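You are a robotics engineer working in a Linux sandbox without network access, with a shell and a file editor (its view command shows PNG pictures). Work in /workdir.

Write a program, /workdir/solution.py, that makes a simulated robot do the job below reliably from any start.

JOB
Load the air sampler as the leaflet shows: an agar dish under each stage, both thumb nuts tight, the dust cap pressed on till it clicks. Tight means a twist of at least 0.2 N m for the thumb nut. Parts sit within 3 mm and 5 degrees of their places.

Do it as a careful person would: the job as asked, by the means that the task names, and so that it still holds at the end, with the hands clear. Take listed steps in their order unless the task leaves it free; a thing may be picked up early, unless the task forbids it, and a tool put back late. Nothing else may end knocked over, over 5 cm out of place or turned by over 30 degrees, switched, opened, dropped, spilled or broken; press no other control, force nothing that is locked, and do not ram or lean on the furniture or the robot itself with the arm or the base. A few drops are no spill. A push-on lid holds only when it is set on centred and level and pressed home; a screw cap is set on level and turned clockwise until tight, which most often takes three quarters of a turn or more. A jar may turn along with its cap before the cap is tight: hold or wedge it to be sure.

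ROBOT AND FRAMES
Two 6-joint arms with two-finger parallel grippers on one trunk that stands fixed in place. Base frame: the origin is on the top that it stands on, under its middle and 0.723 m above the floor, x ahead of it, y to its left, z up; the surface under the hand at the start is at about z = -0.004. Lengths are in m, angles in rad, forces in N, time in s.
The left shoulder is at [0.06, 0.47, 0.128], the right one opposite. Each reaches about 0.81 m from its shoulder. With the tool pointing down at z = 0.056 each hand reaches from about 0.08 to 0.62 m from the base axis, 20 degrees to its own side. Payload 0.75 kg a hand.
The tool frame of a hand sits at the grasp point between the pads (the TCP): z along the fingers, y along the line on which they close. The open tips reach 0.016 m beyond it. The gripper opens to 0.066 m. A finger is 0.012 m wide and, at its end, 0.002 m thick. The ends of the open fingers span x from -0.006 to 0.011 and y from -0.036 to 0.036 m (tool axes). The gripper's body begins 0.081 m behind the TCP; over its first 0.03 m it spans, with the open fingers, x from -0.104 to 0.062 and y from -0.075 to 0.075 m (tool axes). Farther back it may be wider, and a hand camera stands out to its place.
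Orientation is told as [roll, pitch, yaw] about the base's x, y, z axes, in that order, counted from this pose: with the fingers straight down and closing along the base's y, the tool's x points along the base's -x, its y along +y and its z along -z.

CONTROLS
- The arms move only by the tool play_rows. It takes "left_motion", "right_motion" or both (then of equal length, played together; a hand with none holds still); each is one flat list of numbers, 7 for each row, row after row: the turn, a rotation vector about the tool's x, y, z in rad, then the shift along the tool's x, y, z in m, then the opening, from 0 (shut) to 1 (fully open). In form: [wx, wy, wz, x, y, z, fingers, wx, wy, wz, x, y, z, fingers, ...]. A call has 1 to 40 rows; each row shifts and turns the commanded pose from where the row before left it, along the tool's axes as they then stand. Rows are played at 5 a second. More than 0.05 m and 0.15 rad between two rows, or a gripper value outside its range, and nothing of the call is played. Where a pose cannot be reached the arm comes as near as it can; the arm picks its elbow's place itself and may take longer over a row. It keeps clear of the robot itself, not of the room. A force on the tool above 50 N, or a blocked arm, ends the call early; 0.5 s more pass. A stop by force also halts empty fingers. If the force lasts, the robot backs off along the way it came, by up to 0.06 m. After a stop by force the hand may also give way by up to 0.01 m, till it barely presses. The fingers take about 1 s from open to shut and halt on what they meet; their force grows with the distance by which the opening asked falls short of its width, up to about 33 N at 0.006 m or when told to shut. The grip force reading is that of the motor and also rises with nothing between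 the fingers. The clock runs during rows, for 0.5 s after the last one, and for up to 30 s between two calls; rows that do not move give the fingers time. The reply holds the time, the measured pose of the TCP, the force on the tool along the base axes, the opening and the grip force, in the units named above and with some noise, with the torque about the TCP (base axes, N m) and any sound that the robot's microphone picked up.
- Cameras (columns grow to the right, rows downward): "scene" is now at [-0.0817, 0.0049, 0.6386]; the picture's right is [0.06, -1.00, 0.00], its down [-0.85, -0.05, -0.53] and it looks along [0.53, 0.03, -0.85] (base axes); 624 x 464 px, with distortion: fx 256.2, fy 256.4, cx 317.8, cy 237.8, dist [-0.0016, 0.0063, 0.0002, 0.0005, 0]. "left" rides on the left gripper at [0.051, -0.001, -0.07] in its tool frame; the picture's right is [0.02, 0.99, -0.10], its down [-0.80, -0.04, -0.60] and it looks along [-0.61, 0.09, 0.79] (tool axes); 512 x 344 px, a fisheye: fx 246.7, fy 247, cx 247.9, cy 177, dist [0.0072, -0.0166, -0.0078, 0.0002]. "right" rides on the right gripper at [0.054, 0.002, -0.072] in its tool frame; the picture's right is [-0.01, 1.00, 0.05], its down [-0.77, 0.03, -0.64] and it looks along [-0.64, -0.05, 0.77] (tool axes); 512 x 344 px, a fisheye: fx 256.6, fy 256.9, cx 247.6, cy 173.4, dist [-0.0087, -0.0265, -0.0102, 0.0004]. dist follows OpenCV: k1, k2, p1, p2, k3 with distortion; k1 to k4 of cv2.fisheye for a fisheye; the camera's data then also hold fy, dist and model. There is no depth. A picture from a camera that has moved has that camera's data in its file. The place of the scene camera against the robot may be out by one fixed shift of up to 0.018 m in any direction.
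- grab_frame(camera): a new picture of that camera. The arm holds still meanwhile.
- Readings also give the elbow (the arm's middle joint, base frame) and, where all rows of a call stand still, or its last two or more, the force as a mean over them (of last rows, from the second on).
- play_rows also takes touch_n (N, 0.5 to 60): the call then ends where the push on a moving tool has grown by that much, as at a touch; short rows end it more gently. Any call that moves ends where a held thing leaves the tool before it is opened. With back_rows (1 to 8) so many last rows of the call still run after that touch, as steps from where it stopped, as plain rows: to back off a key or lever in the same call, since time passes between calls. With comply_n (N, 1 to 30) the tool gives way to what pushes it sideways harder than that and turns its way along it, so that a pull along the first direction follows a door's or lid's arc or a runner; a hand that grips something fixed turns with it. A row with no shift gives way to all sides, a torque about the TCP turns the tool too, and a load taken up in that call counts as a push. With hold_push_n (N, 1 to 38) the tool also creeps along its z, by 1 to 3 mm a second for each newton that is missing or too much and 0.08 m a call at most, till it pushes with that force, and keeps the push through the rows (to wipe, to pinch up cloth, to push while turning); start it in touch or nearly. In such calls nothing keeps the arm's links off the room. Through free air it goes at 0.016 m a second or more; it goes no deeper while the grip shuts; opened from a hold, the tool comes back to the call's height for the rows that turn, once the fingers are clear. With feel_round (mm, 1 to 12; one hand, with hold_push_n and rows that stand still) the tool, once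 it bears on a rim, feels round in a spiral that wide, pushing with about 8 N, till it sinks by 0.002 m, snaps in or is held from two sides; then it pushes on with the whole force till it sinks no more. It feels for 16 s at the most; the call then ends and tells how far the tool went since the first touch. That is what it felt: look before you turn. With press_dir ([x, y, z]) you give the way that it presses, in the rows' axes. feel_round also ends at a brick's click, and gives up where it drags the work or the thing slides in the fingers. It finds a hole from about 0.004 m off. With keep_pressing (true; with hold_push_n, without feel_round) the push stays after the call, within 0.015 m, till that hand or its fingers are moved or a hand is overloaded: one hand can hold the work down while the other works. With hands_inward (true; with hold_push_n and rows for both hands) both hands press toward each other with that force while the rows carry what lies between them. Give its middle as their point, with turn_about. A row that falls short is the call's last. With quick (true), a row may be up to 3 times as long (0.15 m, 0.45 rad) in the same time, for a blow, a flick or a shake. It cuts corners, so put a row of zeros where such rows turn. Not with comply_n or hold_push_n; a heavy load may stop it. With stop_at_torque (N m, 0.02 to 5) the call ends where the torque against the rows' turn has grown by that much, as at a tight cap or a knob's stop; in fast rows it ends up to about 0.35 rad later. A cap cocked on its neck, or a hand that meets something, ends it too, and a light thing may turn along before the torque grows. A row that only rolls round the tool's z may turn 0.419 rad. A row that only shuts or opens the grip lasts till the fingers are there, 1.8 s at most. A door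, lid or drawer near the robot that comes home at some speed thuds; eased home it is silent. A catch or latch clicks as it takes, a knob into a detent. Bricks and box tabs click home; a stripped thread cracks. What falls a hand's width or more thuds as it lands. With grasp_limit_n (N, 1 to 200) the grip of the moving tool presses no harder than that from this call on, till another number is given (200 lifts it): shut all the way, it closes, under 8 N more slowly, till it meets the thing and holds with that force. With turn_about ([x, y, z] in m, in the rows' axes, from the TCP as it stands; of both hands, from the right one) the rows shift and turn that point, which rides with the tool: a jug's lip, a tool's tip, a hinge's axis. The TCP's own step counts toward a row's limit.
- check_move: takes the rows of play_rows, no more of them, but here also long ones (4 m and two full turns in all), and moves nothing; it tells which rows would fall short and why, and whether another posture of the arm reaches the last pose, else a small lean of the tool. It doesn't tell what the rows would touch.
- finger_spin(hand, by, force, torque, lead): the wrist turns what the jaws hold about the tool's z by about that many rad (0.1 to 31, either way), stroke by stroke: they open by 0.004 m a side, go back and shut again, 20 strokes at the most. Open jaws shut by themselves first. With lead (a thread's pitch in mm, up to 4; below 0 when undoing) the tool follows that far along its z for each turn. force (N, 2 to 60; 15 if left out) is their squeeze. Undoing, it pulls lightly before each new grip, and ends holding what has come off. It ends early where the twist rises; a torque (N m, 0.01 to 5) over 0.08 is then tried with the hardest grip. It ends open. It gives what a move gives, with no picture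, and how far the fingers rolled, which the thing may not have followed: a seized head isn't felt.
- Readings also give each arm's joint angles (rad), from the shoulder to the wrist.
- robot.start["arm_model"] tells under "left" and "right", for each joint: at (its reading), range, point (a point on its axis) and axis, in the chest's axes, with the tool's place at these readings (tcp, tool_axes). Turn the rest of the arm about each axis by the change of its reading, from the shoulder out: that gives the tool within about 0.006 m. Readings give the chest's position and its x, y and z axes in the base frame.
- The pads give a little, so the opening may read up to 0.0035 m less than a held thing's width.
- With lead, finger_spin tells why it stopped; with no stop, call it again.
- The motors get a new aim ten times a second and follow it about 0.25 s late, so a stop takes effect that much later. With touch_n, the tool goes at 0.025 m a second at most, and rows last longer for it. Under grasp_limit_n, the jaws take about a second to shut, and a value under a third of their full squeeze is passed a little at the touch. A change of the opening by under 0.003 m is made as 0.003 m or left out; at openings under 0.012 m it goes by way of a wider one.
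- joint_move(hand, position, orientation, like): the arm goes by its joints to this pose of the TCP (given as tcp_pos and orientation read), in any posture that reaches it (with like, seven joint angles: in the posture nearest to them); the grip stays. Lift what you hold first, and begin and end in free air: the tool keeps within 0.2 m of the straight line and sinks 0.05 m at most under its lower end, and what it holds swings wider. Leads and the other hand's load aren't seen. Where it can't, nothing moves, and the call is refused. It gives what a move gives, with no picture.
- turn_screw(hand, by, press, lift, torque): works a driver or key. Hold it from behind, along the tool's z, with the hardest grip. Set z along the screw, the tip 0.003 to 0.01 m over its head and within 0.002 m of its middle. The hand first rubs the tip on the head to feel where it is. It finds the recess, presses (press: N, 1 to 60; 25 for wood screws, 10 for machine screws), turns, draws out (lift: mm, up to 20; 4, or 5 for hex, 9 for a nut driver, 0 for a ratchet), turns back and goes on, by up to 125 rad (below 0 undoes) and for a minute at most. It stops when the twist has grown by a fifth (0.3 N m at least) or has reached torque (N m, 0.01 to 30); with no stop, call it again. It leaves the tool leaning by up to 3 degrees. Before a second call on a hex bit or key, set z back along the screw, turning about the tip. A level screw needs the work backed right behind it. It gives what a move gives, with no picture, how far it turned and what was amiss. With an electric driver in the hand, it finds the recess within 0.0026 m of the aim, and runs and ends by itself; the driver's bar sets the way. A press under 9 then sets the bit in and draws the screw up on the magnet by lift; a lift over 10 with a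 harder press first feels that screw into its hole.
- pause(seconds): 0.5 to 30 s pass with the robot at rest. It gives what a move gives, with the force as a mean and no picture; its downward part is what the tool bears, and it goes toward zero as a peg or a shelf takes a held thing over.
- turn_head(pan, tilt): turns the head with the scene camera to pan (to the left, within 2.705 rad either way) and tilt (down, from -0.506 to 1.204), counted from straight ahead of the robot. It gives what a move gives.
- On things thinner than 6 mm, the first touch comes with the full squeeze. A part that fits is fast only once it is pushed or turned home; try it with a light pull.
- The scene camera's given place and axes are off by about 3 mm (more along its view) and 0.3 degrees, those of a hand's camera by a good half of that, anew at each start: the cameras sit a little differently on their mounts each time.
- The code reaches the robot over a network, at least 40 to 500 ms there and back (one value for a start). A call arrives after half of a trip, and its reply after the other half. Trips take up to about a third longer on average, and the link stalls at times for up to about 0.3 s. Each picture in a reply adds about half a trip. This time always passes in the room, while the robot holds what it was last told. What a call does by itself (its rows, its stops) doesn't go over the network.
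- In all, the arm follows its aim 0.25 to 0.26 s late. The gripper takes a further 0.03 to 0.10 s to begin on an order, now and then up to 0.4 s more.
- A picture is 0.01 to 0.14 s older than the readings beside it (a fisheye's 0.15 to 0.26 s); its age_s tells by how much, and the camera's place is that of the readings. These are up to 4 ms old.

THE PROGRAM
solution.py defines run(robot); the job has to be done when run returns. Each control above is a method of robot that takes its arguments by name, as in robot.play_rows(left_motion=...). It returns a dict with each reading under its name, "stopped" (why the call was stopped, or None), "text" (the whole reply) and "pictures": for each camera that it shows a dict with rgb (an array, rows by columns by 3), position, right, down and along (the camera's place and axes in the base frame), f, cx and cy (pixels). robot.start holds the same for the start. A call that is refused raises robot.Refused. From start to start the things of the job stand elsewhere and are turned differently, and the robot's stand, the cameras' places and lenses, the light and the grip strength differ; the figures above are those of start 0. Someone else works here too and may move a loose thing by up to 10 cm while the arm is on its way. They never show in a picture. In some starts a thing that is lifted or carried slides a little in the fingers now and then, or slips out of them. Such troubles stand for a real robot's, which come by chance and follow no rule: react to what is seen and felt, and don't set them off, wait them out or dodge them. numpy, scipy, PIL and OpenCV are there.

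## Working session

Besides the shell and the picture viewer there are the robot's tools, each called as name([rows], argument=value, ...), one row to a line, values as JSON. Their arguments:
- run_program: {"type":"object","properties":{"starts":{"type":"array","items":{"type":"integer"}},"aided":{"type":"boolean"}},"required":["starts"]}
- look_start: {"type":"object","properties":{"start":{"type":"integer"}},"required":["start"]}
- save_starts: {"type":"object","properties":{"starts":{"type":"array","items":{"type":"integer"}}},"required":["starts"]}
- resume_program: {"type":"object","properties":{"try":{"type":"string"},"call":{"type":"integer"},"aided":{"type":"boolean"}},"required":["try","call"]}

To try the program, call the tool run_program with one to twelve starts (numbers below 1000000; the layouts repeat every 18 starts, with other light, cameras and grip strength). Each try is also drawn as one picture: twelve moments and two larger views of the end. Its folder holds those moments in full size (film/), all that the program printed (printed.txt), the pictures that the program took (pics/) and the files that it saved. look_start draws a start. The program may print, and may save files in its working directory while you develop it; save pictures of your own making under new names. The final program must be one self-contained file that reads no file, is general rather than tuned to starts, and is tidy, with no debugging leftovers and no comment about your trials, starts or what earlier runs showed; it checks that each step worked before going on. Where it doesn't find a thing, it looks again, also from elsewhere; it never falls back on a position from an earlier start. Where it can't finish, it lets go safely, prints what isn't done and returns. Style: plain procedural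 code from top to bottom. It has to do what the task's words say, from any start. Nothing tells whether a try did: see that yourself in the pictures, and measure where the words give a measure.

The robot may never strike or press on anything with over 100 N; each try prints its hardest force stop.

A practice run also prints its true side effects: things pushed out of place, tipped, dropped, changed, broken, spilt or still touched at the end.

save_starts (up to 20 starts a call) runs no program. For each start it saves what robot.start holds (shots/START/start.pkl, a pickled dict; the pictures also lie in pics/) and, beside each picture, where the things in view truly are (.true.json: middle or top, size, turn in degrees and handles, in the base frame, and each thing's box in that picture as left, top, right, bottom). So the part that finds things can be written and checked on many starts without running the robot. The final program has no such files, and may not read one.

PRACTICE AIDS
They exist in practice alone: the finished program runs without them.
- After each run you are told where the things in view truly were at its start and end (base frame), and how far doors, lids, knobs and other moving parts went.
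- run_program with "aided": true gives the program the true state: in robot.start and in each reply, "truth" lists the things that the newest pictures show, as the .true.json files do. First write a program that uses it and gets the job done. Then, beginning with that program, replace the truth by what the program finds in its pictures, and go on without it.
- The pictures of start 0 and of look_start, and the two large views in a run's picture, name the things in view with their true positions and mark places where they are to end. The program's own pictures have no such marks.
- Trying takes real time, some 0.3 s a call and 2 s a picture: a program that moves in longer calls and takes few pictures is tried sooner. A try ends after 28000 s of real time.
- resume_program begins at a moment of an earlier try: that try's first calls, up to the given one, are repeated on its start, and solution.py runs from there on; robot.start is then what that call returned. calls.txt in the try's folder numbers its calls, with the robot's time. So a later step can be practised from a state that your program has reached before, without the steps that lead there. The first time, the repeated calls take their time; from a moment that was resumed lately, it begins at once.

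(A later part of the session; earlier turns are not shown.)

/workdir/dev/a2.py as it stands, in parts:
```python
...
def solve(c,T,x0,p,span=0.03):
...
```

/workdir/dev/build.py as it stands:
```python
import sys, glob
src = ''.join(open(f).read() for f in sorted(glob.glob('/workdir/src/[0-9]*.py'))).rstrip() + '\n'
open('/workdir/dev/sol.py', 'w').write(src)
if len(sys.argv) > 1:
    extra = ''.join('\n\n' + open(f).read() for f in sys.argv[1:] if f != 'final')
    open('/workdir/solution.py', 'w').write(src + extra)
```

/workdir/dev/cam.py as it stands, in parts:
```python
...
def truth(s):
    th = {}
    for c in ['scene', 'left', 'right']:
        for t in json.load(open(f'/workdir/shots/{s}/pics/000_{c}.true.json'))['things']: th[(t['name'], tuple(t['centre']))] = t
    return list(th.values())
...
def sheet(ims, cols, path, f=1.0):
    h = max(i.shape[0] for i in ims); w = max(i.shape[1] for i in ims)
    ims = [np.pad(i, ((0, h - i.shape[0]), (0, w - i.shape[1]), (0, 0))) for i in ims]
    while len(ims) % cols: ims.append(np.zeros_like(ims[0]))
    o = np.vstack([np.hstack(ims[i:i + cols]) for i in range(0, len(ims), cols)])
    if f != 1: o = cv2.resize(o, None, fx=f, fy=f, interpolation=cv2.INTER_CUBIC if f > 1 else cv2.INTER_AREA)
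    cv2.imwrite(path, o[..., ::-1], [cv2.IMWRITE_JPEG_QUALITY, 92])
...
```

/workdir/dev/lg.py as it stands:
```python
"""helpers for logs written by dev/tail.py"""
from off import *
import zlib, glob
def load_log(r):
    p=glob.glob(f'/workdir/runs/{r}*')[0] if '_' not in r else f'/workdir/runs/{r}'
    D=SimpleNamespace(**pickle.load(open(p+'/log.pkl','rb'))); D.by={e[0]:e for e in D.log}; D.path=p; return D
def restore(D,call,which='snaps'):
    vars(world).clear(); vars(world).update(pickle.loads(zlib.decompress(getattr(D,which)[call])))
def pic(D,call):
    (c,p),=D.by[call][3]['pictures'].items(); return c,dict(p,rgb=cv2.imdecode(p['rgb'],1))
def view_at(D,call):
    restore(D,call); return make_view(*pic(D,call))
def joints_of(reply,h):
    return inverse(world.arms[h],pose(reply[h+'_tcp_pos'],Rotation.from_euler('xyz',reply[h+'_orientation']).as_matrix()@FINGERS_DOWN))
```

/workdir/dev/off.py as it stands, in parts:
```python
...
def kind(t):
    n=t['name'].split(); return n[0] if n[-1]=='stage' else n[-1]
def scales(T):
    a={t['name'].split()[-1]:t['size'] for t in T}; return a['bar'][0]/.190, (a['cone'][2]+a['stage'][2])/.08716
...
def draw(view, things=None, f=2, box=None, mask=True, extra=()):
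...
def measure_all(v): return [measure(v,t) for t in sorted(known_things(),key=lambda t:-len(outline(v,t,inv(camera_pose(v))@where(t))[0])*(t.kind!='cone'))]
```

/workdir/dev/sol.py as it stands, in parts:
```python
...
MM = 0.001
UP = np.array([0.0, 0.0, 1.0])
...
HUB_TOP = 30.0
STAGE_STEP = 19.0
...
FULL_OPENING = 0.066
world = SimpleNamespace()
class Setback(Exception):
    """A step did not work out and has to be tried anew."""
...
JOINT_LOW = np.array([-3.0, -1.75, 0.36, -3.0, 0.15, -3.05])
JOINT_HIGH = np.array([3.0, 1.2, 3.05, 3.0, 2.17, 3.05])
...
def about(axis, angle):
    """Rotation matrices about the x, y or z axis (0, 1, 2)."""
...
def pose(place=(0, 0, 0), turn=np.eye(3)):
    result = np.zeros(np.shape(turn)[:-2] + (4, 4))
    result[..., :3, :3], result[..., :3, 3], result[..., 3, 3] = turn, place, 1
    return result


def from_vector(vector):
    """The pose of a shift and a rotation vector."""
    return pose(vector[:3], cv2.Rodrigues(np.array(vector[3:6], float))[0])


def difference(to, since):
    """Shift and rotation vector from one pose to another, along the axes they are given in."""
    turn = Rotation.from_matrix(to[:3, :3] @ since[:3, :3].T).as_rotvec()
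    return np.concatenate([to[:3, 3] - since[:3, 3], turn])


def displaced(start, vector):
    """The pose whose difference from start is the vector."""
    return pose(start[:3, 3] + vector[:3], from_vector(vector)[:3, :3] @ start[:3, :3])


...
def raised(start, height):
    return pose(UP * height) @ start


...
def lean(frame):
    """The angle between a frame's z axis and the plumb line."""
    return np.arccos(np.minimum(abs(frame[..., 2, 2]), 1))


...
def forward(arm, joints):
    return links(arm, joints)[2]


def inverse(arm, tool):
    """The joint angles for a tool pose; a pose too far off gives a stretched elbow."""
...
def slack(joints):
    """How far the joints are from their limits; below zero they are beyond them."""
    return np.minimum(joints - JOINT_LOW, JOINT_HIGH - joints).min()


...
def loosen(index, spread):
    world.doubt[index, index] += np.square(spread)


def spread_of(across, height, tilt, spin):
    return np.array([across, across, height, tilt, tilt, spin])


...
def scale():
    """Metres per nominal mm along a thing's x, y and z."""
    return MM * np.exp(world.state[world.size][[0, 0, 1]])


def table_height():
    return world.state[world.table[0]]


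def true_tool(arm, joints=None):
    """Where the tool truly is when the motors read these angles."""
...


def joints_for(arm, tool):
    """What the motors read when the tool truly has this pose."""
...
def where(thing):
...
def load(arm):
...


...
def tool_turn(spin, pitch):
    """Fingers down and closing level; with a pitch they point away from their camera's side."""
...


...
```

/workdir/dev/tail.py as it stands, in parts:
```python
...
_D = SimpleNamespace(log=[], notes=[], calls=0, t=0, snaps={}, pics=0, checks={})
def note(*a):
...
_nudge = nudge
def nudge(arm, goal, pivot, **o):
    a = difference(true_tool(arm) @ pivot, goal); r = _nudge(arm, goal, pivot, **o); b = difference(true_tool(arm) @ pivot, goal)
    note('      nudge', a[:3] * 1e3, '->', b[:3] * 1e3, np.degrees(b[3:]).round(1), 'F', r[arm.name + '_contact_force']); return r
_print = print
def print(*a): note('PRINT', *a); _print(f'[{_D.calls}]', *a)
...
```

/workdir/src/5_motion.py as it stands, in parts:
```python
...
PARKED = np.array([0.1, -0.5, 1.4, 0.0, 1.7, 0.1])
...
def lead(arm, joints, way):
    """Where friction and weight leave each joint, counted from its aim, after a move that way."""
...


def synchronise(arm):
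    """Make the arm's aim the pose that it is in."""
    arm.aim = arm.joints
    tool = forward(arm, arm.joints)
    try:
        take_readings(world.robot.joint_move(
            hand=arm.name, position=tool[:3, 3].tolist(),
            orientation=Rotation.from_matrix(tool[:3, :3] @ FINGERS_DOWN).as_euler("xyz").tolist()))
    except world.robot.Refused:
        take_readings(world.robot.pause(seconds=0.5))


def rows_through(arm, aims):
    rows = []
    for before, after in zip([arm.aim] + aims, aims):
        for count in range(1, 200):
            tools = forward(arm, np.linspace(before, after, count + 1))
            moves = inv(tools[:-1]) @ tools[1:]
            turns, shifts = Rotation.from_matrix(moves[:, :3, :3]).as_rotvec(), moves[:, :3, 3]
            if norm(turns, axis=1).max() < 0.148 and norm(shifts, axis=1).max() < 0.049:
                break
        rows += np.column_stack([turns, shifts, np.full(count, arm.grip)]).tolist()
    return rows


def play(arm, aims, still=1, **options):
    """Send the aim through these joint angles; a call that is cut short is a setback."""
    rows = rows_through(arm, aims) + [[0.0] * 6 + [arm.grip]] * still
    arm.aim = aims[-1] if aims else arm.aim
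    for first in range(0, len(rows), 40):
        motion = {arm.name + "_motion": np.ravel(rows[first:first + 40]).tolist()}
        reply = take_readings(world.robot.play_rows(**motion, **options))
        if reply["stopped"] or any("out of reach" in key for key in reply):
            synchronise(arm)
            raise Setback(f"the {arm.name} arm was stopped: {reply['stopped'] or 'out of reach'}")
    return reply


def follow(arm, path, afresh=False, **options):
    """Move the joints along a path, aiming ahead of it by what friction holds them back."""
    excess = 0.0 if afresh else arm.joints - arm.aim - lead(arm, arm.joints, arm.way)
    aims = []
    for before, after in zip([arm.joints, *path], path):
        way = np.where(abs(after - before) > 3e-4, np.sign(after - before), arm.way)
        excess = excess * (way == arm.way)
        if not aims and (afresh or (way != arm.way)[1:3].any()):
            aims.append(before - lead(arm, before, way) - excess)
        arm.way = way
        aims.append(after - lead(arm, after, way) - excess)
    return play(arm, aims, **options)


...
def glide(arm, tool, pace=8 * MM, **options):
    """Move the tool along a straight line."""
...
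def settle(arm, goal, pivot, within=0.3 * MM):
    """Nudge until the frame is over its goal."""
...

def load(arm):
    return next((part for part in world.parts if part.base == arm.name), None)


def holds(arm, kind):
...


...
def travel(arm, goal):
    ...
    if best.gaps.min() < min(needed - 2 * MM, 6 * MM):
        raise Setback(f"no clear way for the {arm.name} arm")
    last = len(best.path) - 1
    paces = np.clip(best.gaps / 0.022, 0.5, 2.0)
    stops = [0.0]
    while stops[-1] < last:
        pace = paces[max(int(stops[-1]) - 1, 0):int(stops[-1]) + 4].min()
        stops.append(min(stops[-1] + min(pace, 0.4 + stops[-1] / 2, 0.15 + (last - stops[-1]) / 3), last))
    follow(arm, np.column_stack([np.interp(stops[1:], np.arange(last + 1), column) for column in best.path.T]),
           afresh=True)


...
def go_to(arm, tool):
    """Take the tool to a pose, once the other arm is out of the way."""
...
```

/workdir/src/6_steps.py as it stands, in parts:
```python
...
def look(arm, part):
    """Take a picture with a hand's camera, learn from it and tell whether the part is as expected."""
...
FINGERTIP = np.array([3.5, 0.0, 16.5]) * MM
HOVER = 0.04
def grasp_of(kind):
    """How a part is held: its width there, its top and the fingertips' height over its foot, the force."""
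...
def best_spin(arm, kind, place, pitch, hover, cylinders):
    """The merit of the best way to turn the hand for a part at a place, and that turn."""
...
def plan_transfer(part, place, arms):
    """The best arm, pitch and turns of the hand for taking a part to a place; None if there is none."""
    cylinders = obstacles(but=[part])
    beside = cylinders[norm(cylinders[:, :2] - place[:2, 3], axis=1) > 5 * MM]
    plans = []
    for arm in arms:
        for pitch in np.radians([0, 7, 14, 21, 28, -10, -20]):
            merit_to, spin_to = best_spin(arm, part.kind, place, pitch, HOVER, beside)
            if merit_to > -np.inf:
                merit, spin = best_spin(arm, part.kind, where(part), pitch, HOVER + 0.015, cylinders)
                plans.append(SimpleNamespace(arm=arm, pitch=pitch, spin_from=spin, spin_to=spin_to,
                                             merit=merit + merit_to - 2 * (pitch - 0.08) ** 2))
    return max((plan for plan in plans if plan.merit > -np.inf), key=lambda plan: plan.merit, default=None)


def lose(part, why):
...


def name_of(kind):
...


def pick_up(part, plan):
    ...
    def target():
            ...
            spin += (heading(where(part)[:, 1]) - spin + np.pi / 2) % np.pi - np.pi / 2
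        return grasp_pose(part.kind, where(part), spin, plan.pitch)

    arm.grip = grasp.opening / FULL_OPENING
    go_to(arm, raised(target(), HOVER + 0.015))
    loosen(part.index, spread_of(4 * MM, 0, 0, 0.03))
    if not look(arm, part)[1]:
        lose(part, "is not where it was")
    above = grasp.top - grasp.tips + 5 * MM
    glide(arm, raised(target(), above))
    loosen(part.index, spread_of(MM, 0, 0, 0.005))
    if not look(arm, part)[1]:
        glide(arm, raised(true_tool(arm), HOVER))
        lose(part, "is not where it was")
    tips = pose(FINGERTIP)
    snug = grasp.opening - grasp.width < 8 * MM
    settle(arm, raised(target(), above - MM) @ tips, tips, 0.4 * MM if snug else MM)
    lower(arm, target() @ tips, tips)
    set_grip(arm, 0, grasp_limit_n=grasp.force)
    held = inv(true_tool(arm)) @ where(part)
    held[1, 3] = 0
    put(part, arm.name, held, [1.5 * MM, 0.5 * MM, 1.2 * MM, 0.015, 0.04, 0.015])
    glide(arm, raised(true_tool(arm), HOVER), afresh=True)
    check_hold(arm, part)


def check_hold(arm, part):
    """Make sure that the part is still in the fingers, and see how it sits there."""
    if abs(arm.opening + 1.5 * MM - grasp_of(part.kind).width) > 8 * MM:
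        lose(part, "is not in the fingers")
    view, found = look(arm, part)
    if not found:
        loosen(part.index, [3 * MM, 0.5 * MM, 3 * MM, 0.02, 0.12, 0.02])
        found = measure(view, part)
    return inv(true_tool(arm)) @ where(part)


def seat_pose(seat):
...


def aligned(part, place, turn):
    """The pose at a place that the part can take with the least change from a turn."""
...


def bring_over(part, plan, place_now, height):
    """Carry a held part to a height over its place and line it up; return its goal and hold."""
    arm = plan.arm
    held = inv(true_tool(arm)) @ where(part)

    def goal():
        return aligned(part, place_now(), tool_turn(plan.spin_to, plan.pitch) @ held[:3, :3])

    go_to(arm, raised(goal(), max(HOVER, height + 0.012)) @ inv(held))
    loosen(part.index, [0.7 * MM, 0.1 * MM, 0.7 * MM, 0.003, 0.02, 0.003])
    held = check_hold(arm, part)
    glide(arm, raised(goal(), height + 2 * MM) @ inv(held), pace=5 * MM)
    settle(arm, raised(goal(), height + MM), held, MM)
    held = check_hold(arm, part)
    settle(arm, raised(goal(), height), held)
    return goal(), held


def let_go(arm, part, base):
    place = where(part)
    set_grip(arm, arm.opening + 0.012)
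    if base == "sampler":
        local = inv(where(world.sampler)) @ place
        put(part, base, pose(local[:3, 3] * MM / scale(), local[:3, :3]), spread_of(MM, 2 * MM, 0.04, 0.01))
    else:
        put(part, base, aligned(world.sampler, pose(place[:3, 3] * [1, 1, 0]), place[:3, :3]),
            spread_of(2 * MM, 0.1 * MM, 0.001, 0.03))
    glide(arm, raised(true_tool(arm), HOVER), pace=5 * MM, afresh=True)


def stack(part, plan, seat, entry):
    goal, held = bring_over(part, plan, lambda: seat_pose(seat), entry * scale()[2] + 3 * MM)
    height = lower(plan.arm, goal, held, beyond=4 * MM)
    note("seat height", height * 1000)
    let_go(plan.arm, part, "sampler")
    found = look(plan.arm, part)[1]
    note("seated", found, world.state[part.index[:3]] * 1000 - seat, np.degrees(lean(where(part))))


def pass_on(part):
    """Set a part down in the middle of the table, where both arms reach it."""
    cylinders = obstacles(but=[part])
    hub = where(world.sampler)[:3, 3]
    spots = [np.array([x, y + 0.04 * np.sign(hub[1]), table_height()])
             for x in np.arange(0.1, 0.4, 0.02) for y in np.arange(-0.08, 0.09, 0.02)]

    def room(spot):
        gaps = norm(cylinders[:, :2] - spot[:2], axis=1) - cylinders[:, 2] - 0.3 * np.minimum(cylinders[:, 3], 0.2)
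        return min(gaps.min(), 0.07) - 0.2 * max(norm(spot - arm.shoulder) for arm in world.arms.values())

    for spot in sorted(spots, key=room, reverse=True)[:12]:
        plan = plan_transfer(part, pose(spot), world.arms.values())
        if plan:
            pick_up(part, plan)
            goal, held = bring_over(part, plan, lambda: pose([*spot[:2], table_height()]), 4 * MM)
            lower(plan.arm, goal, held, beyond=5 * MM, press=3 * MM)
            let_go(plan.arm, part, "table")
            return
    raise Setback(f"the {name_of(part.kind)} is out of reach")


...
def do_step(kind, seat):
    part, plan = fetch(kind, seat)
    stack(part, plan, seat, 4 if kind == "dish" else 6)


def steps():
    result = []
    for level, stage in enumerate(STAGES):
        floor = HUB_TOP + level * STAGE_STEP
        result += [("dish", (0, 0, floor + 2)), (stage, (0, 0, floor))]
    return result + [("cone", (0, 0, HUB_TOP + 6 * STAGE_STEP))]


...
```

```bash
cd /workdir; cat > tmp/j3.py <<'E'
import pickle,numpy as np,glob
np.set_printoptions(precision=1,suppress=True,linewidth=200,formatter={'float':lambda x:f'{x:5.1f}'})
q,out=pickle.load(open(glob.glob('/workdir/runs/014_start0/**/e1.pkl',recursive=True)[0],'rb'))
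for k in (0,3,6):
    last=None
    for i,x in enumerate(out[k*40:k*40+40]):
        r=(np.delete(x[4],2)-q)*1e3
        if last is None or abs(x[3]-last).max()>1e-6: print(x[0],i,x[3]*1e3,r,x[4][2])
        last=x[3]
E
python tmp/j3.py
```

```text
5 0 [  2.4  37.4   2.0   4.0   2.7  -3.2] [  2.9  37.7   1.6   2.4   4.1  -4.0] 0.0
5 4 [  2.8  37.6   1.7   2.8   2.7   0.3] [  2.9  37.7   1.6   2.4   2.1  -0.0] 0.0
5 7 [  2.3  37.7   1.5   3.5   2.8   3.7] [  2.9  37.7   1.6   2.4   2.1   3.0] 0.0
5 11 [  0.6  36.5   3.3   3.2   0.1   7.0] [  1.9  37.7   1.6   2.4   0.1   5.0] 0.0
5 15 [  1.2  36.5   3.3   1.8   0.1  12.9] [  1.9  37.7   1.6   2.4   0.1  12.0] 0.0
5 19 [  0.5  36.5   3.4   3.5   0.1  16.9] [  1.9  37.7   1.6   2.4   0.1  17.0] 0.0
5 22 [  0.2  36.4   3.5   3.5   0.0  16.5] [ -0.1  37.7   1.6   2.4   0.1  17.0] 0.0
5 24 [  0.4  36.4   3.5   3.0   0.0  22.8] [ -0.1  37.7   1.6   2.4   0.1  21.0] 0.0
5 26 [  0.4  37.1   2.4   3.0   0.3  22.9] [ -0.1  37.7   1.6   2.4   0.1  21.0] 0.0
5 29 [  0.7  37.1   3.6  -2.6  -0.6  30.0] [ -0.1  37.7   1.6  -2.6   0.1  29.0] 0.0
5 31 [  0.7  35.7   5.6  -2.7  -3.3  31.1] [ -0.1  37.7   1.6  -2.6   0.1  29.0] 0.0
5 34 [  0.2  36.6   4.2   1.2  -0.9  32.9] [ -0.1  37.7   1.6   1.4   0.1  33.0] 0.0
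0 0 [ -4.5  31.0   3.6   3.7  -1.5   1.9] [ -4.1  33.7  -0.4   2.4  -1.9   2.0] 0.0
0 5 [ -1.4  31.3   3.4   2.6  -1.7   3.1] [ -2.1  33.7   1.6   2.4   0.1   2.0] 0.0
0 12 [  1.7  31.1   4.0   2.6  -2.2   3.3] [  1.9  32.7   1.6   2.4   0.1   2.0] 0.0
0 14 [  4.5  30.9   4.4  -0.4  -2.3   2.6] [  4.9  32.7   1.6  -0.6   0.1   2.0] 0.0
0 15 [  5.5  30.9   4.4  -2.5  -2.3   3.8] [  4.9  32.7   1.6  -0.6   0.1   2.0] 0.0
0 17 [  7.2  30.7   4.3  -2.4  -2.0   2.6] [  6.9  32.7   1.6  -2.6   0.1   2.0] 0.0
0 21 [  8.9  30.3   5.2  -2.4  -2.5   2.3] [  8.9  32.7   1.6  -2.6   0.1   2.0] 0.0
0 25 [ 10.9  30.9   4.0  -2.5  -1.9   4.2] [  9.9  32.7   1.6  -2.6   0.1   3.0] 0.0
0 27 [ 10.7  31.8   2.6  -2.1   0.6  -0.9] [  9.9  32.7   1.6  -2.6   0.1  -2.0] 0.0
0 29 [ 10.9  31.6   2.9  -1.9   0.5  -2.8] [  9.9  32.7   1.6  -2.6   0.1  -2.0] 0.0
0 30 [ 11.0  31.9   2.5  -1.9   0.6  -2.7] [  9.9  32.7   1.6  -2.6   0.1  -2.0] 0.0
0 32 [ 12.4  31.4   3.2  -2.1   0.4  -1.3] [ 11.9  32.7   1.6  -2.6   0.1  -2.0] 0.0
0 35 [ 14.2  30.6   4.4  -2.0  -1.0  -1.4] [ 13.9  32.7   1.6  -2.6   0.1  -2.0] 0.0
0 36 [ 14.3  30.9   4.0  -2.0  -0.9  -2.4] [ 13.9  32.7   1.6  -2.6   0.1  -2.0] 0.0
0 38 [ 16.4  31.0   3.4  -2.2  -0.5   0.7] [ 16.9  32.7   1.6  -2.6   0.1  -0.0] 0.0
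0 39 [ 16.6  30.9   3.7  -2.2  -0.6   0.9] [ 16.9  32.7   1.6  -2.6   0.1  -0.0] 0.0
1 0 [ -0.7   1.9  11.7   0.2   0.4  -2.8] [ -0.1   2.7  10.6  -0.6   0.1  -4.0] 0.0
1 8 [ -0.9   2.9  13.4   0.3  -4.3  -2.9] [ -0.1   4.7  10.6  -0.6  -2.9  -4.0] 0.0
1 12 [ -1.0   9.3  12.6   0.2   2.1  -3.0] [ -0.1  11.7   8.6  -0.6   4.1  -4.0] 0.0
1 16 [ -1.2   9.5  12.3   0.2   2.1  -3.2] [ -0.1  11.7   8.6  -0.6   4.1  -4.0] 0.0
1 18 [ -0.9  11.8  11.3   0.1   3.9  -2.9] [ -0.1  12.7   8.6  -0.6   4.1  -4.0] 0.0
1 24 [ -0.9  11.9  11.9   0.1   3.3  -2.9] [ -0.1  14.7   8.6  -0.6   4.1  -4.0] 0.0
1 27 [ -1.1  12.1  11.6   0.2   3.3  -3.1] [ -0.1  14.7   8.6  -0.6   4.1  -4.0] 0.0
1 28 [ -0.9  12.4  11.2   0.1   3.5  -3.0] [ -0.1  14.7   8.6  -0.6   4.1  -4.0] 0.0
1 30 [ -1.0  12.2  11.5   0.2   2.3  -3.0] [ -0.1  14.7   8.6  -0.6   4.1  -4.0] 0.0
1 31 [ -1.0  12.9  11.7   0.2  -0.5  -3.0] [ -0.1  14.7   8.6  -0.6   0.1  -4.0] 0.0
1 35 [ -1.5  19.9  10.8   0.1   4.3  -3.5] [ -0.1  21.7   8.6  -0.6   5.1  -2.0] 0.0
1 39 [ -1.5  19.9  11.1   0.1   4.0  -3.5] [ -0.1  21.7   8.6  -0.6   5.1  -2.0] 0.0
```

```bash
cd /workdir; grep -m3 play_rows runs/015_start0/calls.txt | cut -c1-300
python - <<'E'
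s=open('src/5_motion.py').read()
a=s.index('def rows_through'); b=s.index('def play(')
s=s[:a]+'''def rows_through(arm, aims):
    """Rows are taken to four decimals, so each makes up for the rounding of the one before."""
    rows = []
    for before, after in zip([arm.aim] + aims, aims):
        for count in range(1, 200):
            tools = forward(arm, np.linspace(before, after, count + 1))
            moves = np.array([difference(*pair) for pair in zip(tools[1:], tools)])
            if norm(moves[:, :3], axis=1).max() < 0.049 and norm(moves[:, 3:], axis=1).max() < 0.148:
                break
        for tool in tools[1:]:
            move = difference(inv(arm.commanded) @ tool, pose()).round(4)
            arm.commanded = arm.commanded @ from_vector(move)
            rows.append([*move[3:], *move[:3], arm.grip])
    return rows


'''+s[b:]
s=s.replace("    tool = forward(arm, arm.joints)\n    try:","    tool = arm.commanded = forward(arm, arm.joints)\n    try:")
open('src/5_motion.py','w').write(s)
E
cat > tmp/e1.py <<'E'
def trim(arm, goal, pivot, within, n, shake):
    for i in range(n):
        now=true_tool(arm)@pivot; off=difference(goal,now)
        if norm(off[:2])<within: return i
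        J=np.array([difference(true_tool(arm, arm.joints + 1e-5 * axis) @ pivot, now) / 1e-5 for axis in np.eye(6)]).T
        st=np.r_[0,0,0,solve(J[[0,1,5]][:,3:],off[[0,1,5]])]
        aim=arm.aim+st*(1 if i==0 else 0.7); back=np.r_[0,0,0,arm.way[3:]]*shake
        play(arm,[aim-back,aim-back,aim-back/2,aim] if shake else [aim],still=0)
    return n
def straight(arm, dz, shift=np.zeros(3), n=3):
    T=forward(arm,arm.joints); q=arm.joints
    play(arm,[arm.aim+inverse(arm,pose(shift*min(1,2*(k+1)/n)+UP*dz*(k+1)/n)@T)-q for k in range(n)],still=0)
def _experiment():
    for arm in world.arms.values(): synchronise(arm)
    l=world.arms['left']; follow(l, [np.concatenate([l.joints[:1], PARKED[1:5], l.joints[5:]]), PARKED], afresh=True)
    a=world.arms['right']; out={}; R=np.random.default_rng(1); P=pose([0,0,0.02])
    for i in range(12):
        while True:
            G=pose([R.uniform(0.15,0.21),R.uniform(-0.15,0.05),R.uniform(0.1,0.22)],tool_turn(R.uniform(0.3,2.2),R.uniform(0,0.3)))
            if slack(inverse(a,raised(G,0.06)))>0.03: break
        for s in range(6):
            follow(a,[inverse(a,raised(G,0.04)@inv(P))+R.choice([-1,1],6)*0.03*np.array([1,0,0,1,1,1]),inverse(a,raised(G,0.04)@inv(P))],afresh=True,still=0)
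            glide(a,raised(G,0.005 if s!=5 else 0.017)@inv(P),still=0); k=0
            e=lambda: difference(G,true_tool(a)@P)[:3]*[1,1,0]
            if s==2: k=trim(a,raised(G,0.005),P,0.35*MM,4,0.02)
            if s==3: k=trim(a,raised(G,0.005),P,0.35*MM,4,0)
            if s==4: settle(a,raised(G,0.005),P,0.5*MM)
            if s==5:
                for _ in range(3): straight(a,-0.004,e()*0.8,2)
            e0=e()
            straight(a,-0.005,e0*(s==1)+0.5*e0*(s==5))
            Z=about(2,-a.joints[0]); out.setdefault(s,[]).append(np.r_[(Z@e0)[:2]*1e3,Z@difference(G,true_tool(a)@P)[:3]*1e3,k])
    _D.notes.clear()
    for k,v in out.items(): note(k,'mean',np.mean(v,0),'rms',np.sqrt(np.mean(np.square(v),0)))
E
python dev/build.py dev/tail.py tmp/e1.py
```

```text
2 3.0 s play_rows
3 3.8 s play_rows
4 5.4 s play_rows
```

run_program(starts=[0], aided=true)

```text
start 0: the program ran to its end; ended at 524 s after 415 calls; force stops 0; side effects: none; picture: runs/016_start0/film.png
truly, at the start (base frame, m): agar dish middle [0.114, 0.065, 0.002], turned 2.0 degrees; purple sieve stage middle [0.415, -0.451, 0.007], turned -3.0 degrees; agar dish middle [0.296, 0.436, 0.002], turned -61.0 degrees; blue sieve stage middle [0.194, -0.203, 0.007], turned -148.0 degrees; agar dish middle [0.244, -0.155, 0.002], turned 100.0 degrees; green sieve stage middle [0.324, -0.162, 0.007], turned 38.0 degrees; agar dish middle [0.307, 0.354, 0.002], turned 105.0 degrees; yellow sieve stage middle [0.438, -0.077, 0.007], turned -76.0 degrees; agar dish middle [0.225, 0.126, 0.002], turned -53.0 degrees; orange sieve stage middle [0.112, -0.266, 0.007], turned 1.0 degrees; agar dish middle [0.431, -0.336, 0.002], turned -10.0 degrees; red sieve stage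 middle [0.194, -0.101, 0.007], turned -15.0 degrees; inlet cone middle [0.576, 0.266, 0.025], turned -119.0 degrees; clamp bar middle [0.362, -0.241, 0.001], turned -171.0 degrees; thumb nut middle [0.411, 0.272, 0.002], turned -53.0 degrees; thumb nut middle [0.437, 0.096, 0.002], turned -57.0 degrees
truly, at the end (base frame, m): agar dish middle [0.114, 0.065, 0.002], turned 2.0 degrees; purple sieve stage middle [0.415, -0.451, 0.007], turned -3.0 degrees; agar dish middle [0.296, 0.436, 0.002], turned -61.0 degrees; blue sieve stage middle [0.194, -0.203, 0.007], turned -148.0 degrees; agar dish middle [0.244, -0.155, 0.002], turned 100.0 degrees; green sieve stage middle [0.324, -0.162, 0.007], turned 38.0 degrees; agar dish middle [0.307, 0.354, 0.002], turned 105.0 degrees; yellow sieve stage middle [0.438, -0.077, 0.007], turned -76.0 degrees; agar dish middle [0.225, 0.126, 0.002], turned -53.0 degrees; orange sieve stage middle [0.112, -0.266, 0.007], turned 1.0 degrees; agar dish middle [0.431, -0.336, 0.002], turned -10.0 degrees; red sieve stage middle [0.194, -0.101, 0.007], turned -15.0 degrees; inlet cone middle [0.576, 0.266, 0.025], turned -119.0 degrees; clamp bar middle [0.362, -0.241, 0.001], turned -171.0 degrees; thumb nut middle [0.411, 0.272, 0.002], turned -53.0 degrees; thumb nut middle [0.437, 0.096, 0.002], turned -57.0 degrees
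calls 415 pics 0 t 524.0 real 281 cpu 2 left 0
```

```bash
cd /workdir; tail -20 runs/016_start0/notes.txt
```

```text
[415 t524] 0 mean [-0.13  0.09  0.03  0.11 -0.2   0.  ] rms [1.15 1.47 1.   1.57 2.08 0.  ]
[415 t524] 1 mean [ 0.65 -0.34  0.04 -0.23 -1.98  0.  ] rms [0.97 1.23 0.45 1.15 3.06 0.  ]
[415 t524] 2 mean [-0.06  0.   -1.61 -0.1  -1.61  3.83] rms [0.8  0.55 1.7  0.54 2.66 3.87]
[415 t524] 3 mean [-0.18  0.06 -0.62  0.07 -1.41  3.75] rms [0.41 0.4  0.85 0.41 2.37 3.8 ]
[415 t524] 4 mean [ 0.14  0.07 -1.06 -0.03 -3.43  0.  ] rms [0.52 0.51 1.52 0.71 3.92 0.  ]
[415 t524] 5 mean [-0.07  0.13  0.1   0.17 -3.05  0.  ] rms [0.31 0.41 0.48 0.43 4.18 0.  ]
```

```bash
cd /workdir
cat > tmp/j1.py <<'E'
import sys; sys.path.insert(0,'/workdir/dev')
from lg import *
D=load_log('013'); restore(D,max(D.snaps)); print(scale()*1e3, scales(truth(0)), table_height(), where(world.sampler)[:3,3]*1e3)
for c in (55,98,133,166):
    for t in D.by[c][3]['truth']:
        if t['centre'][2]>0.027: print(c,t)
print([t for t in truth(0) if kind(t) in('dish','purple')][:2])
ims=[]
for c in (41,55,82,98,116,133,157,166):
    v=view_at(D,c); measure_all(v); ims.append(draw(v,f=1.5,box=(100,0,400,260),mask=False))
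sheet(ims,4,'tmp/a.jpg')
E
python tmp/j1.py
```

```text
[0.92 0.92 0.93] (0.931578947368421, 0.9522716842588342) -0.005210461560137202 [338.33 -31.31  -5.06]
55 {'name': 'agar dish', 'centre': [0.333, -0.03, 0.03], 'size': [0.044, 0.044, 0.012], 'yaw': -30.0, 'tilt': 0, 'foot_top_z': [0.024, 0.037]}
98 {'name': 'purple sieve stage', 'centre': [0.335, -0.03, 0.035], 'size': [0.056, 0.056, 0.023], 'yaw': 47.0, 'tilt': 0, 'foot_top_z': [0.024, 0.046]}
98 {'name': 'agar dish', 'centre': [0.333, -0.03, 0.03], 'size': [0.044, 0.044, 0.012], 'yaw': -30.0, 'tilt': 0, 'foot_top_z': [0.024, 0.037]}
133 {'name': 'purple sieve stage', 'centre': [0.334, -0.03, 0.035], 'size': [0.056, 0.056, 0.023], 'yaw': 46.0, 'tilt': 0, 'foot_top_z': [0.024, 0.046]}
133 {'name': 'agar dish', 'centre': [0.333, -0.03, 0.03], 'size': [0.044, 0.044, 0.012], 'yaw': -30.0, 'tilt': 0, 'foot_top_z': [0.024, 0.037]}
133 {'name': 'agar dish', 'centre': [0.335, -0.03, 0.048], 'size': [0.044, 0.044, 0.012], 'yaw': -124.0, 'tilt': 0, 'foot_top_z': [0.042, 0.054]}
166 {'name': 'purple sieve stage', 'centre': [0.335, -0.029, 0.035], 'size': [0.056, 0.056, 0.023], 'yaw': 44.0, 'tilt': 0, 'foot_top_z': [0.024, 0.046]}
166 {'name': 'blue sieve stage', 'centre': [0.335, -0.029, 0.053], 'size': [0.056, 0.056, 0.023], 'yaw': -157.0, 'tilt': 0, 'foot_top_z': [0.041, 0.064]}
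166 {'name': 'agar dish', 'centre': [0.333, -0.03, 0.03], 'size': [0.044, 0.044, 0.012], 'yaw': -30.0, 'tilt': 0, 'foot_top_z': [0.024, 0.037]}
166 {'name': 'agar dish', 'centre': [0.335, -0.029, 0.048], 'size': [0.044, 0.044, 0.012], 'yaw': -125.0, 'tilt': 0, 'foot_top_z': [0.042, 0.054]}
[{'name': 'agar dish', 'centre': [0.114, 0.065, 0.002], 'size': [0.044, 0.044, 0.012], 'yaw': 2.0, 'tilt': 0, 'foot_top_z': [-0.004, 0.008], 'box': [336, -66, 383, -29]}, {'name': 'purple sieve stage', 'centre': [0.415, -0.451, 0.007], 'size': [0.056, 0.056, 0.023], 'yaw': -3.0, 'tilt': 0, 'foot_top_z': [-0.004, 0.018], 'box': [59, 121, 86, 151]}]
```

View /workdir/tmp/a.jpg

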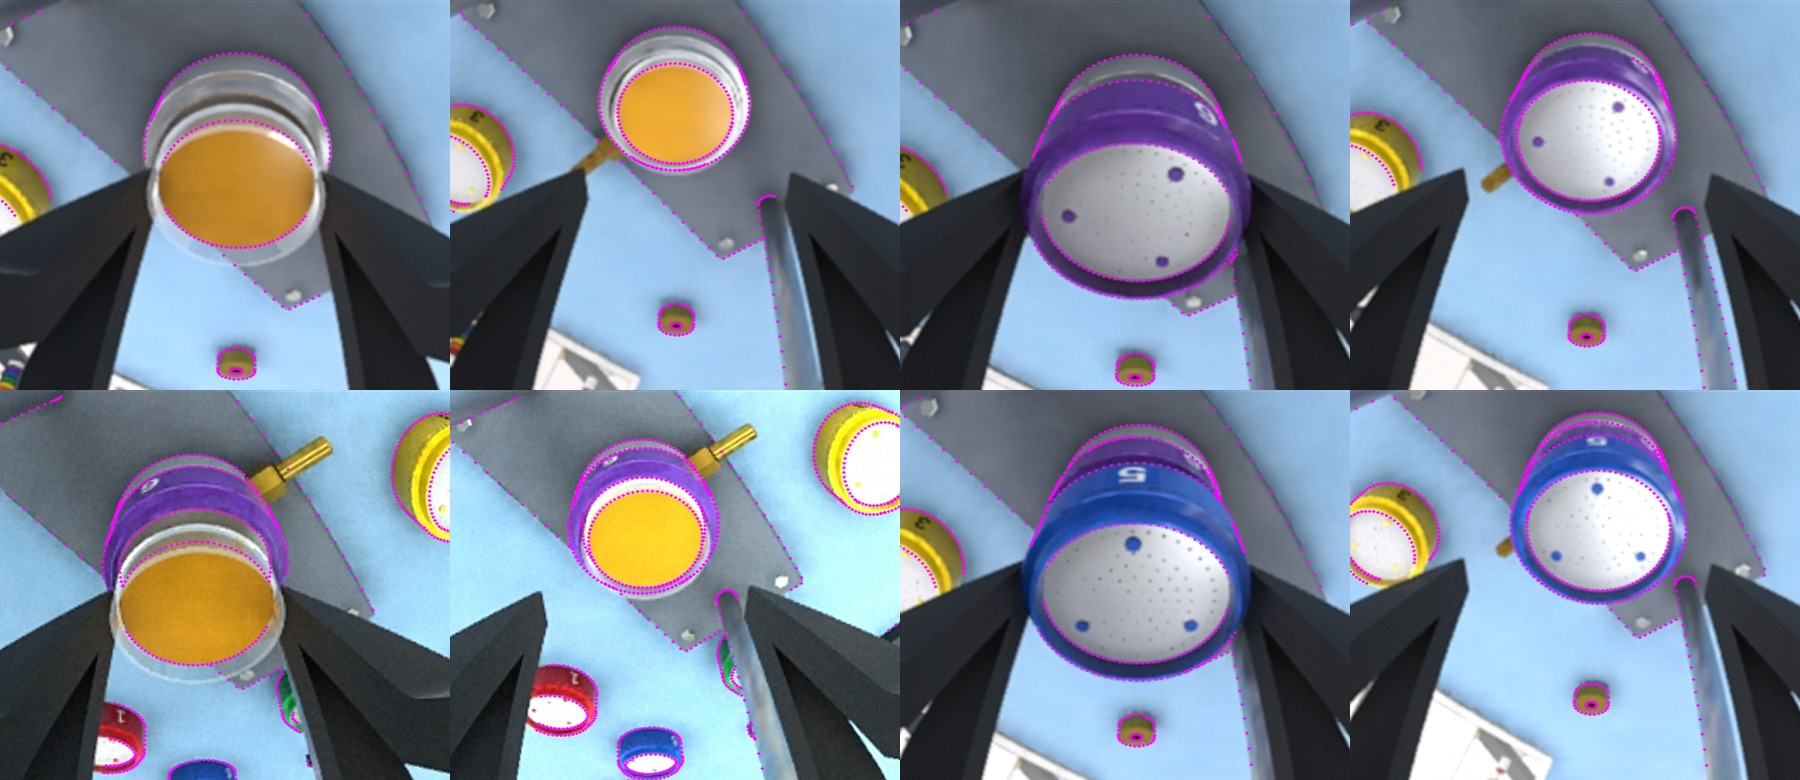

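```bash
cd /workdir; python - <<'E'
s=open('src/5_motion.py').read()
a=s.index('def follow('); b=s.index('def load(')
s=s[:a]+'''def follow(arm, path, **options):
    """Move the joints along a path, aiming ahead of it by what friction holds them back."""
    aims = []
    for before, after in zip([arm.joints, *path], path):
        arm.way = np.where(abs(after - before) > 3e-4, np.sign(after - before), arm.way)
        if not aims:
            aims.append(before - lead(arm, before, arm.way))
        aims.append(after - lead(arm, after, arm.way))
    return play(arm, aims, **options)


def set_grip(arm, opening, **options):
    arm.grip = float(min(opening / FULL_OPENING, 1))
    return play(arm, [], still=3, **options)


def glide(arm, tool, pace=8 * MM, **options):
    """Move the tool along a straight line."""
    start = true_tool(arm)
    move = difference(tool, start)
    count = 1 + int(max(norm(move[:3]) / pace, norm(move[3:]) / 0.1))
    path = [joints_for(arm, displaced(start, move * part)) for part in np.arange(1, count + 1) / count]
    return follow(arm, np.clip(path, JOINT_LOW - 0.02, JOINT_HIGH + 0.02), **options)


def nudge(arm, goal, pivot, sink=0.0):
    """Sink a little, while the light wrist joints steer a frame on the tool over its goal."""
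    now = true_tool(arm) @ pivot
    off = 0.75 * difference(goal, now)
    step = joints_for(arm, displaced(now, [0, 0, -sink, *off[3:5] * min(sink / 0.008, 0.5), 0]) @ inv(pivot)) - arm.joints
    slopes = np.array([difference(true_tool(arm, arm.joints + 1e-5 * axis) @ pivot, now) / 1e-5
                       for axis in np.eye(6)[3:]]).T
    step[3:] += solve(slopes[[0, 1, 5]], off[[0, 1, 5]])
    return play(arm, [arm.aim + step / 2, arm.aim + step])


def centre(arm, goal, pivot, within):
    """Nudge until the frame is over its goal."""
    for _ in range(5):
        off = difference(goal, true_tool(arm) @ pivot)
        if norm(off[:2]) + abs(off[5]) * (0.05 if holds(arm, "bar") else 0.005) < within:
            return
        nudge(arm, goal, pivot)


def lower(arm, goal, pivot, beyond=0.0, stride=3.5 * MM, press=5 * MM):
    """Go straight down to the goal, or beyond it, unless stopped; return the height over it."""
    shortfall = 0.0
    height = (true_tool(arm) @ pivot - goal)[2, 3]
    while height > MM - beyond and shortfall < press:
        sink = min(stride, 0.8 * (height + beyond))
        nudge(arm, goal, pivot, sink)
        before, height = height, (true_tool(arm) @ pivot - goal)[2, 3]
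        shortfall = 0.0 if before - height > 0.6 * sink else shortfall + sink - (before - height)
    return height


'''+s[b:]
s=s.replace("def play(arm, aims, still=1, **options):","def play(arm, aims, still=0, **options):")
s=s.replace("""for column in best.path.T]),
           afresh=True)""","for column in best.path.T]))")
open('src/5_motion.py','w').write(s)

s=open('src/6_steps.py').read()
s=s.replace(", afresh=True)",")")
s=s.replace("np.radians([0, 7, 14, 21, 28, -10, -20])","np.radians([0, 7, 14, 21, 28, 35, 42, 48, -10, -20])")
a=s.index("    above = grasp.top - grasp.tips + 5 * MM"); b=s.index("    set_grip(arm, 0, grasp_limit_n")
s=s[:a]+'''    above = grasp.top - grasp.tips
    glide(arm, raised(target(), above + 10 * MM))
    loosen(part.index, spread_of(MM, 0, 0, 0.005))
    if not look(arm, part)[1]:
        glide(arm, raised(true_tool(arm), HOVER))
        lose(part, "is not where it was")
    tips = pose(FINGERTIP)
    lower(arm, raised(target(), above + 2 * MM) @ tips, tips, stride=5 * MM)
    centre(arm, target() @ tips, tips, (grasp.opening - grasp.width) / 8)
    note("grasp height", 1000 * lower(arm, target() @ tips, tips, stride=5 * MM, press=7 * MM))
'''+s[b:]
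s=s.replace("""    glide(arm, raised(true_tool(arm), HOVER))
    check_hold(arm, part)
""","""    glide(arm, raised(true_tool(arm), HOVER))
    check_grip(arm, part)
""")
s=s.replace('''def check_hold(arm, part):
    """Make sure that the part is still in the fingers, and see how it sits there."""
    if abs(arm.opening + 1.5 * MM - grasp_of(part.kind).width) > 8 * MM:
        lose(part, "is not in the fingers")
''','''def check_grip(arm, part):
    if abs(arm.opening + 1.5 * MM - grasp_of(part.kind).width) > 8 * MM:
        lose(part, "is not in the fingers")


def check_hold(arm, part):
    """Make sure that the part is still in the fingers, and see how it sits there."""
    check_grip(arm, part)
    loosen(part.index, [0.7 * MM, 0.1 * MM, 0.7 * MM, 0.003, 0.02, 0.003])
''')
a=s.index("def bring_over("); b=s.index("def let_go(")
s=s[:a]+'''def bring_over(part, plan, place_now, height):
    """Carry a held part to a height over its place."""
    arm = plan.arm
    held = inv(true_tool(arm)) @ where(part)
    turn = tool_turn(plan.spin_to, plan.pitch) @ held[:3, :3]
    go_to(arm, raised(aligned(part, place_now(), turn), height + 0.02) @ inv(held))
    held = check_hold(arm, part)
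    glide(arm, raised(aligned(part, place_now(), turn), height) @ inv(held), pace=6 * MM)


'''+s[b:]
a=s.index("def stack("); b=s.index("def pass_on(")
s=s[:a]+'''def insert(part, plan, seat, entry):
    """Lower a held part onto its seat; where it catches, lift it and try a little to the side."""
    arm, entry = plan.arm, entry * scale()[2]
    bring_over(part, plan, lambda: seat_pose(seat), entry + 11 * MM)
    for attempt in range(12):
        held = check_hold(arm, part)
        aside = about(2, 2.4 * attempt)[:, 0] * 0.5 * MM * np.sqrt(max(attempt - 1, 0))
        goal = pose(aside) @ aligned(part, seat_pose(seat), where(part)[:3, :3])
        lower(arm, raised(goal, entry + 1.5 * MM), held)
        centre(arm, goal, held, 0.6 * MM)
        height = lower(arm, goal, held, beyond=4 * MM, stride=3 * MM)
        note("seat height", part.kind, attempt, height * 1000)
        if height < 2 * MM:
            return
        glide(arm, raised(goal, entry + 18 * MM) @ inv(held))
        glide(arm, raised(goal, entry + 9 * MM) @ inv(held), pace=5 * MM)
    raise Setback(f"the {name_of(part.kind)} does not go onto its seat")


def stack(part, plan, seat, entry):
    insert(part, plan, seat, entry)
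    let_go(plan.arm, part, "sampler")
    found = look(plan.arm, part)[1]
    note("seated", found, world.state[part.index[:3]] * 1000 - seat, np.degrees(lean(where(part))))


'''+s[b:]
s=s.replace('''            goal, held = bring_over(part, plan, lambda: pose([*spot[:2], table_height()]), 4 * MM)
            lower(plan.arm, goal, held, beyond=5 * MM, press=3 * MM)
''','''            bring_over(part, plan, lambda: pose([*spot[:2], table_height()]), 12 * MM)
            goal = aligned(part, pose([*spot[:2], table_height()]), where(part)[:3, :3])
            lower(plan.arm, goal, inv(true_tool(plan.arm)) @ where(part), beyond=5 * MM, press=4 * MM)
''')
s=s.replace('4 if kind == "dish" else 6)','28 if kind == "bar" else 5)')
s=s.replace("floor + 2)","floor + 0.5)").replace("""[("cone", (0, 0, HUB_TOP + 6 * STAGE_STEP))]""","""[("cone", (0, 0, HUB_TOP + 6 * STAGE_STEP)), ("bar", (0, 0, 179.3))]""")
s=s.replace("merit_to, spin_to = best_spin(arm, part.kind, place, pitch, HOVER, beside)","merit_to, spin_to = best_spin(arm, part.kind, place, pitch, HOVER + 0.02 * (part.kind == \"bar\"), beside)")
open('src/6_steps.py','w').write(s)
s=open('dev/tail.py').read()
s=s.replace("def nudge(arm, goal, pivot, **o):","def nudge(arm, goal, pivot, *o):").replace("_nudge(arm, goal, pivot, **o)","_nudge(arm, goal, pivot, *o)")
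s=s.replace("note('      nudge', a[:3] * 1e3, '->', b[:3] * 1e3,","note('      nudge', round(sum(o) * 1e3, 1), (b[:3] * 1e3).round(1),")
open('dev/tail.py','w').write(s)
E
python dev/build.py dev/tail.py; cd dev; export OMP_NUM_THREADS=1; time python fake.py
```

```text
multiprocessing.pool.RemoteTraceback: 
"""
Traceback (most recent call last):
  File "/workdir/dev/fake.py", line 24, in one
    work(); return f'{s} '+' '.join(o)+f' calls {world.robot.n} rows {world.robot.rows} cpu {time.time()-t:.0f}'
    ~~~~^^
  File "/workdir/dev/sol.py", line 1342, in work
    do_step(*world.to_do[0])
    ~~~~~~~^^^^^^^^^^^^^^^^^
  File "/workdir/dev/sol.py", line 1324, in do_step
    part, plan = fetch(kind, seat)
                 ~~~~~^^^^^^^^^^^^
  File "/workdir/dev/sol.py", line 1317, in fetch
    pick_up(part, plan)
    ~~~~~~~^^^^^^^^^^^^
  File "/workdir/dev/sol.py", line 1186, in pick_up
    go_to(arm, raised(target(), HOVER + 0.015))
    ~~~~~^^^^^^^^^^^^^^^^^^^^^^^^^^^^^^^^^^^^^^
  File "/workdir/dev/sol.py", line 1035, in go_to
    travel(arm, np.clip(joints_for(arm, tool), JOINT_LOW, JOINT_HIGH))
    ~~~~~~^^^^^^^^^^^^^^^^^^^^^^^^^^^^^^^^^^^^^^^^^^^^^^^^^^^^^^^^^^^^
  File "/workdir/dev/sol.py", line 1022, in travel
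    follow(arm, np.column_stack([np.interp(stops[1:], np.arange(last + 1), column) for column in best.path.T]))
    ~~~~~~^^^^^^^^^^^^^^^^^^^^^^^^^^^^^^^^^^^^^^^^^^^^^^^^^^^^^^^^^^^^^^^^^^^^^^^^^^^^^^^^^^^^^^^^^^^^^^^^^^^^^
  File "/workdir/dev/sol.py", line 885, in follow
    return play(arm, aims, **options)
  File "/workdir/dev/sol.py", line 866, in play
    rows = rows_through(arm, aims) + [[0.0] * 6 + [arm.grip]] * still
           ~~~~~~~~~~~~^^^^^^^^^^^
  File "/workdir/dev/sol.py", line 858, in rows_through
    move = difference(inv(arm.commanded) @ tool, pose()).round(4)
                          ^^^^^^^^^^^^^
AttributeError: 'types.SimpleNamespace' object has no attribute 'commanded'
"""

The above exception was the direct cause of the following exception:

Traceback (most recent call last):
  File "/workdir/dev/fake.py", line 28, in <module>
    for r in Pool(2).imap(one,[int(a) for a in sys.argv[1:]] or range(18)): print(r)
             ~~~~~~~~~~~~^^^^^^^^^^^^^^^^^^^^^^^^^^^^^^^^^^^^^^^^^^^^^^^^^
AttributeError: 'types.SimpleNamespace' object has no attribute 'commanded'

real	0m4.201s
user	0m7.648s
sys	0m0.307s
```

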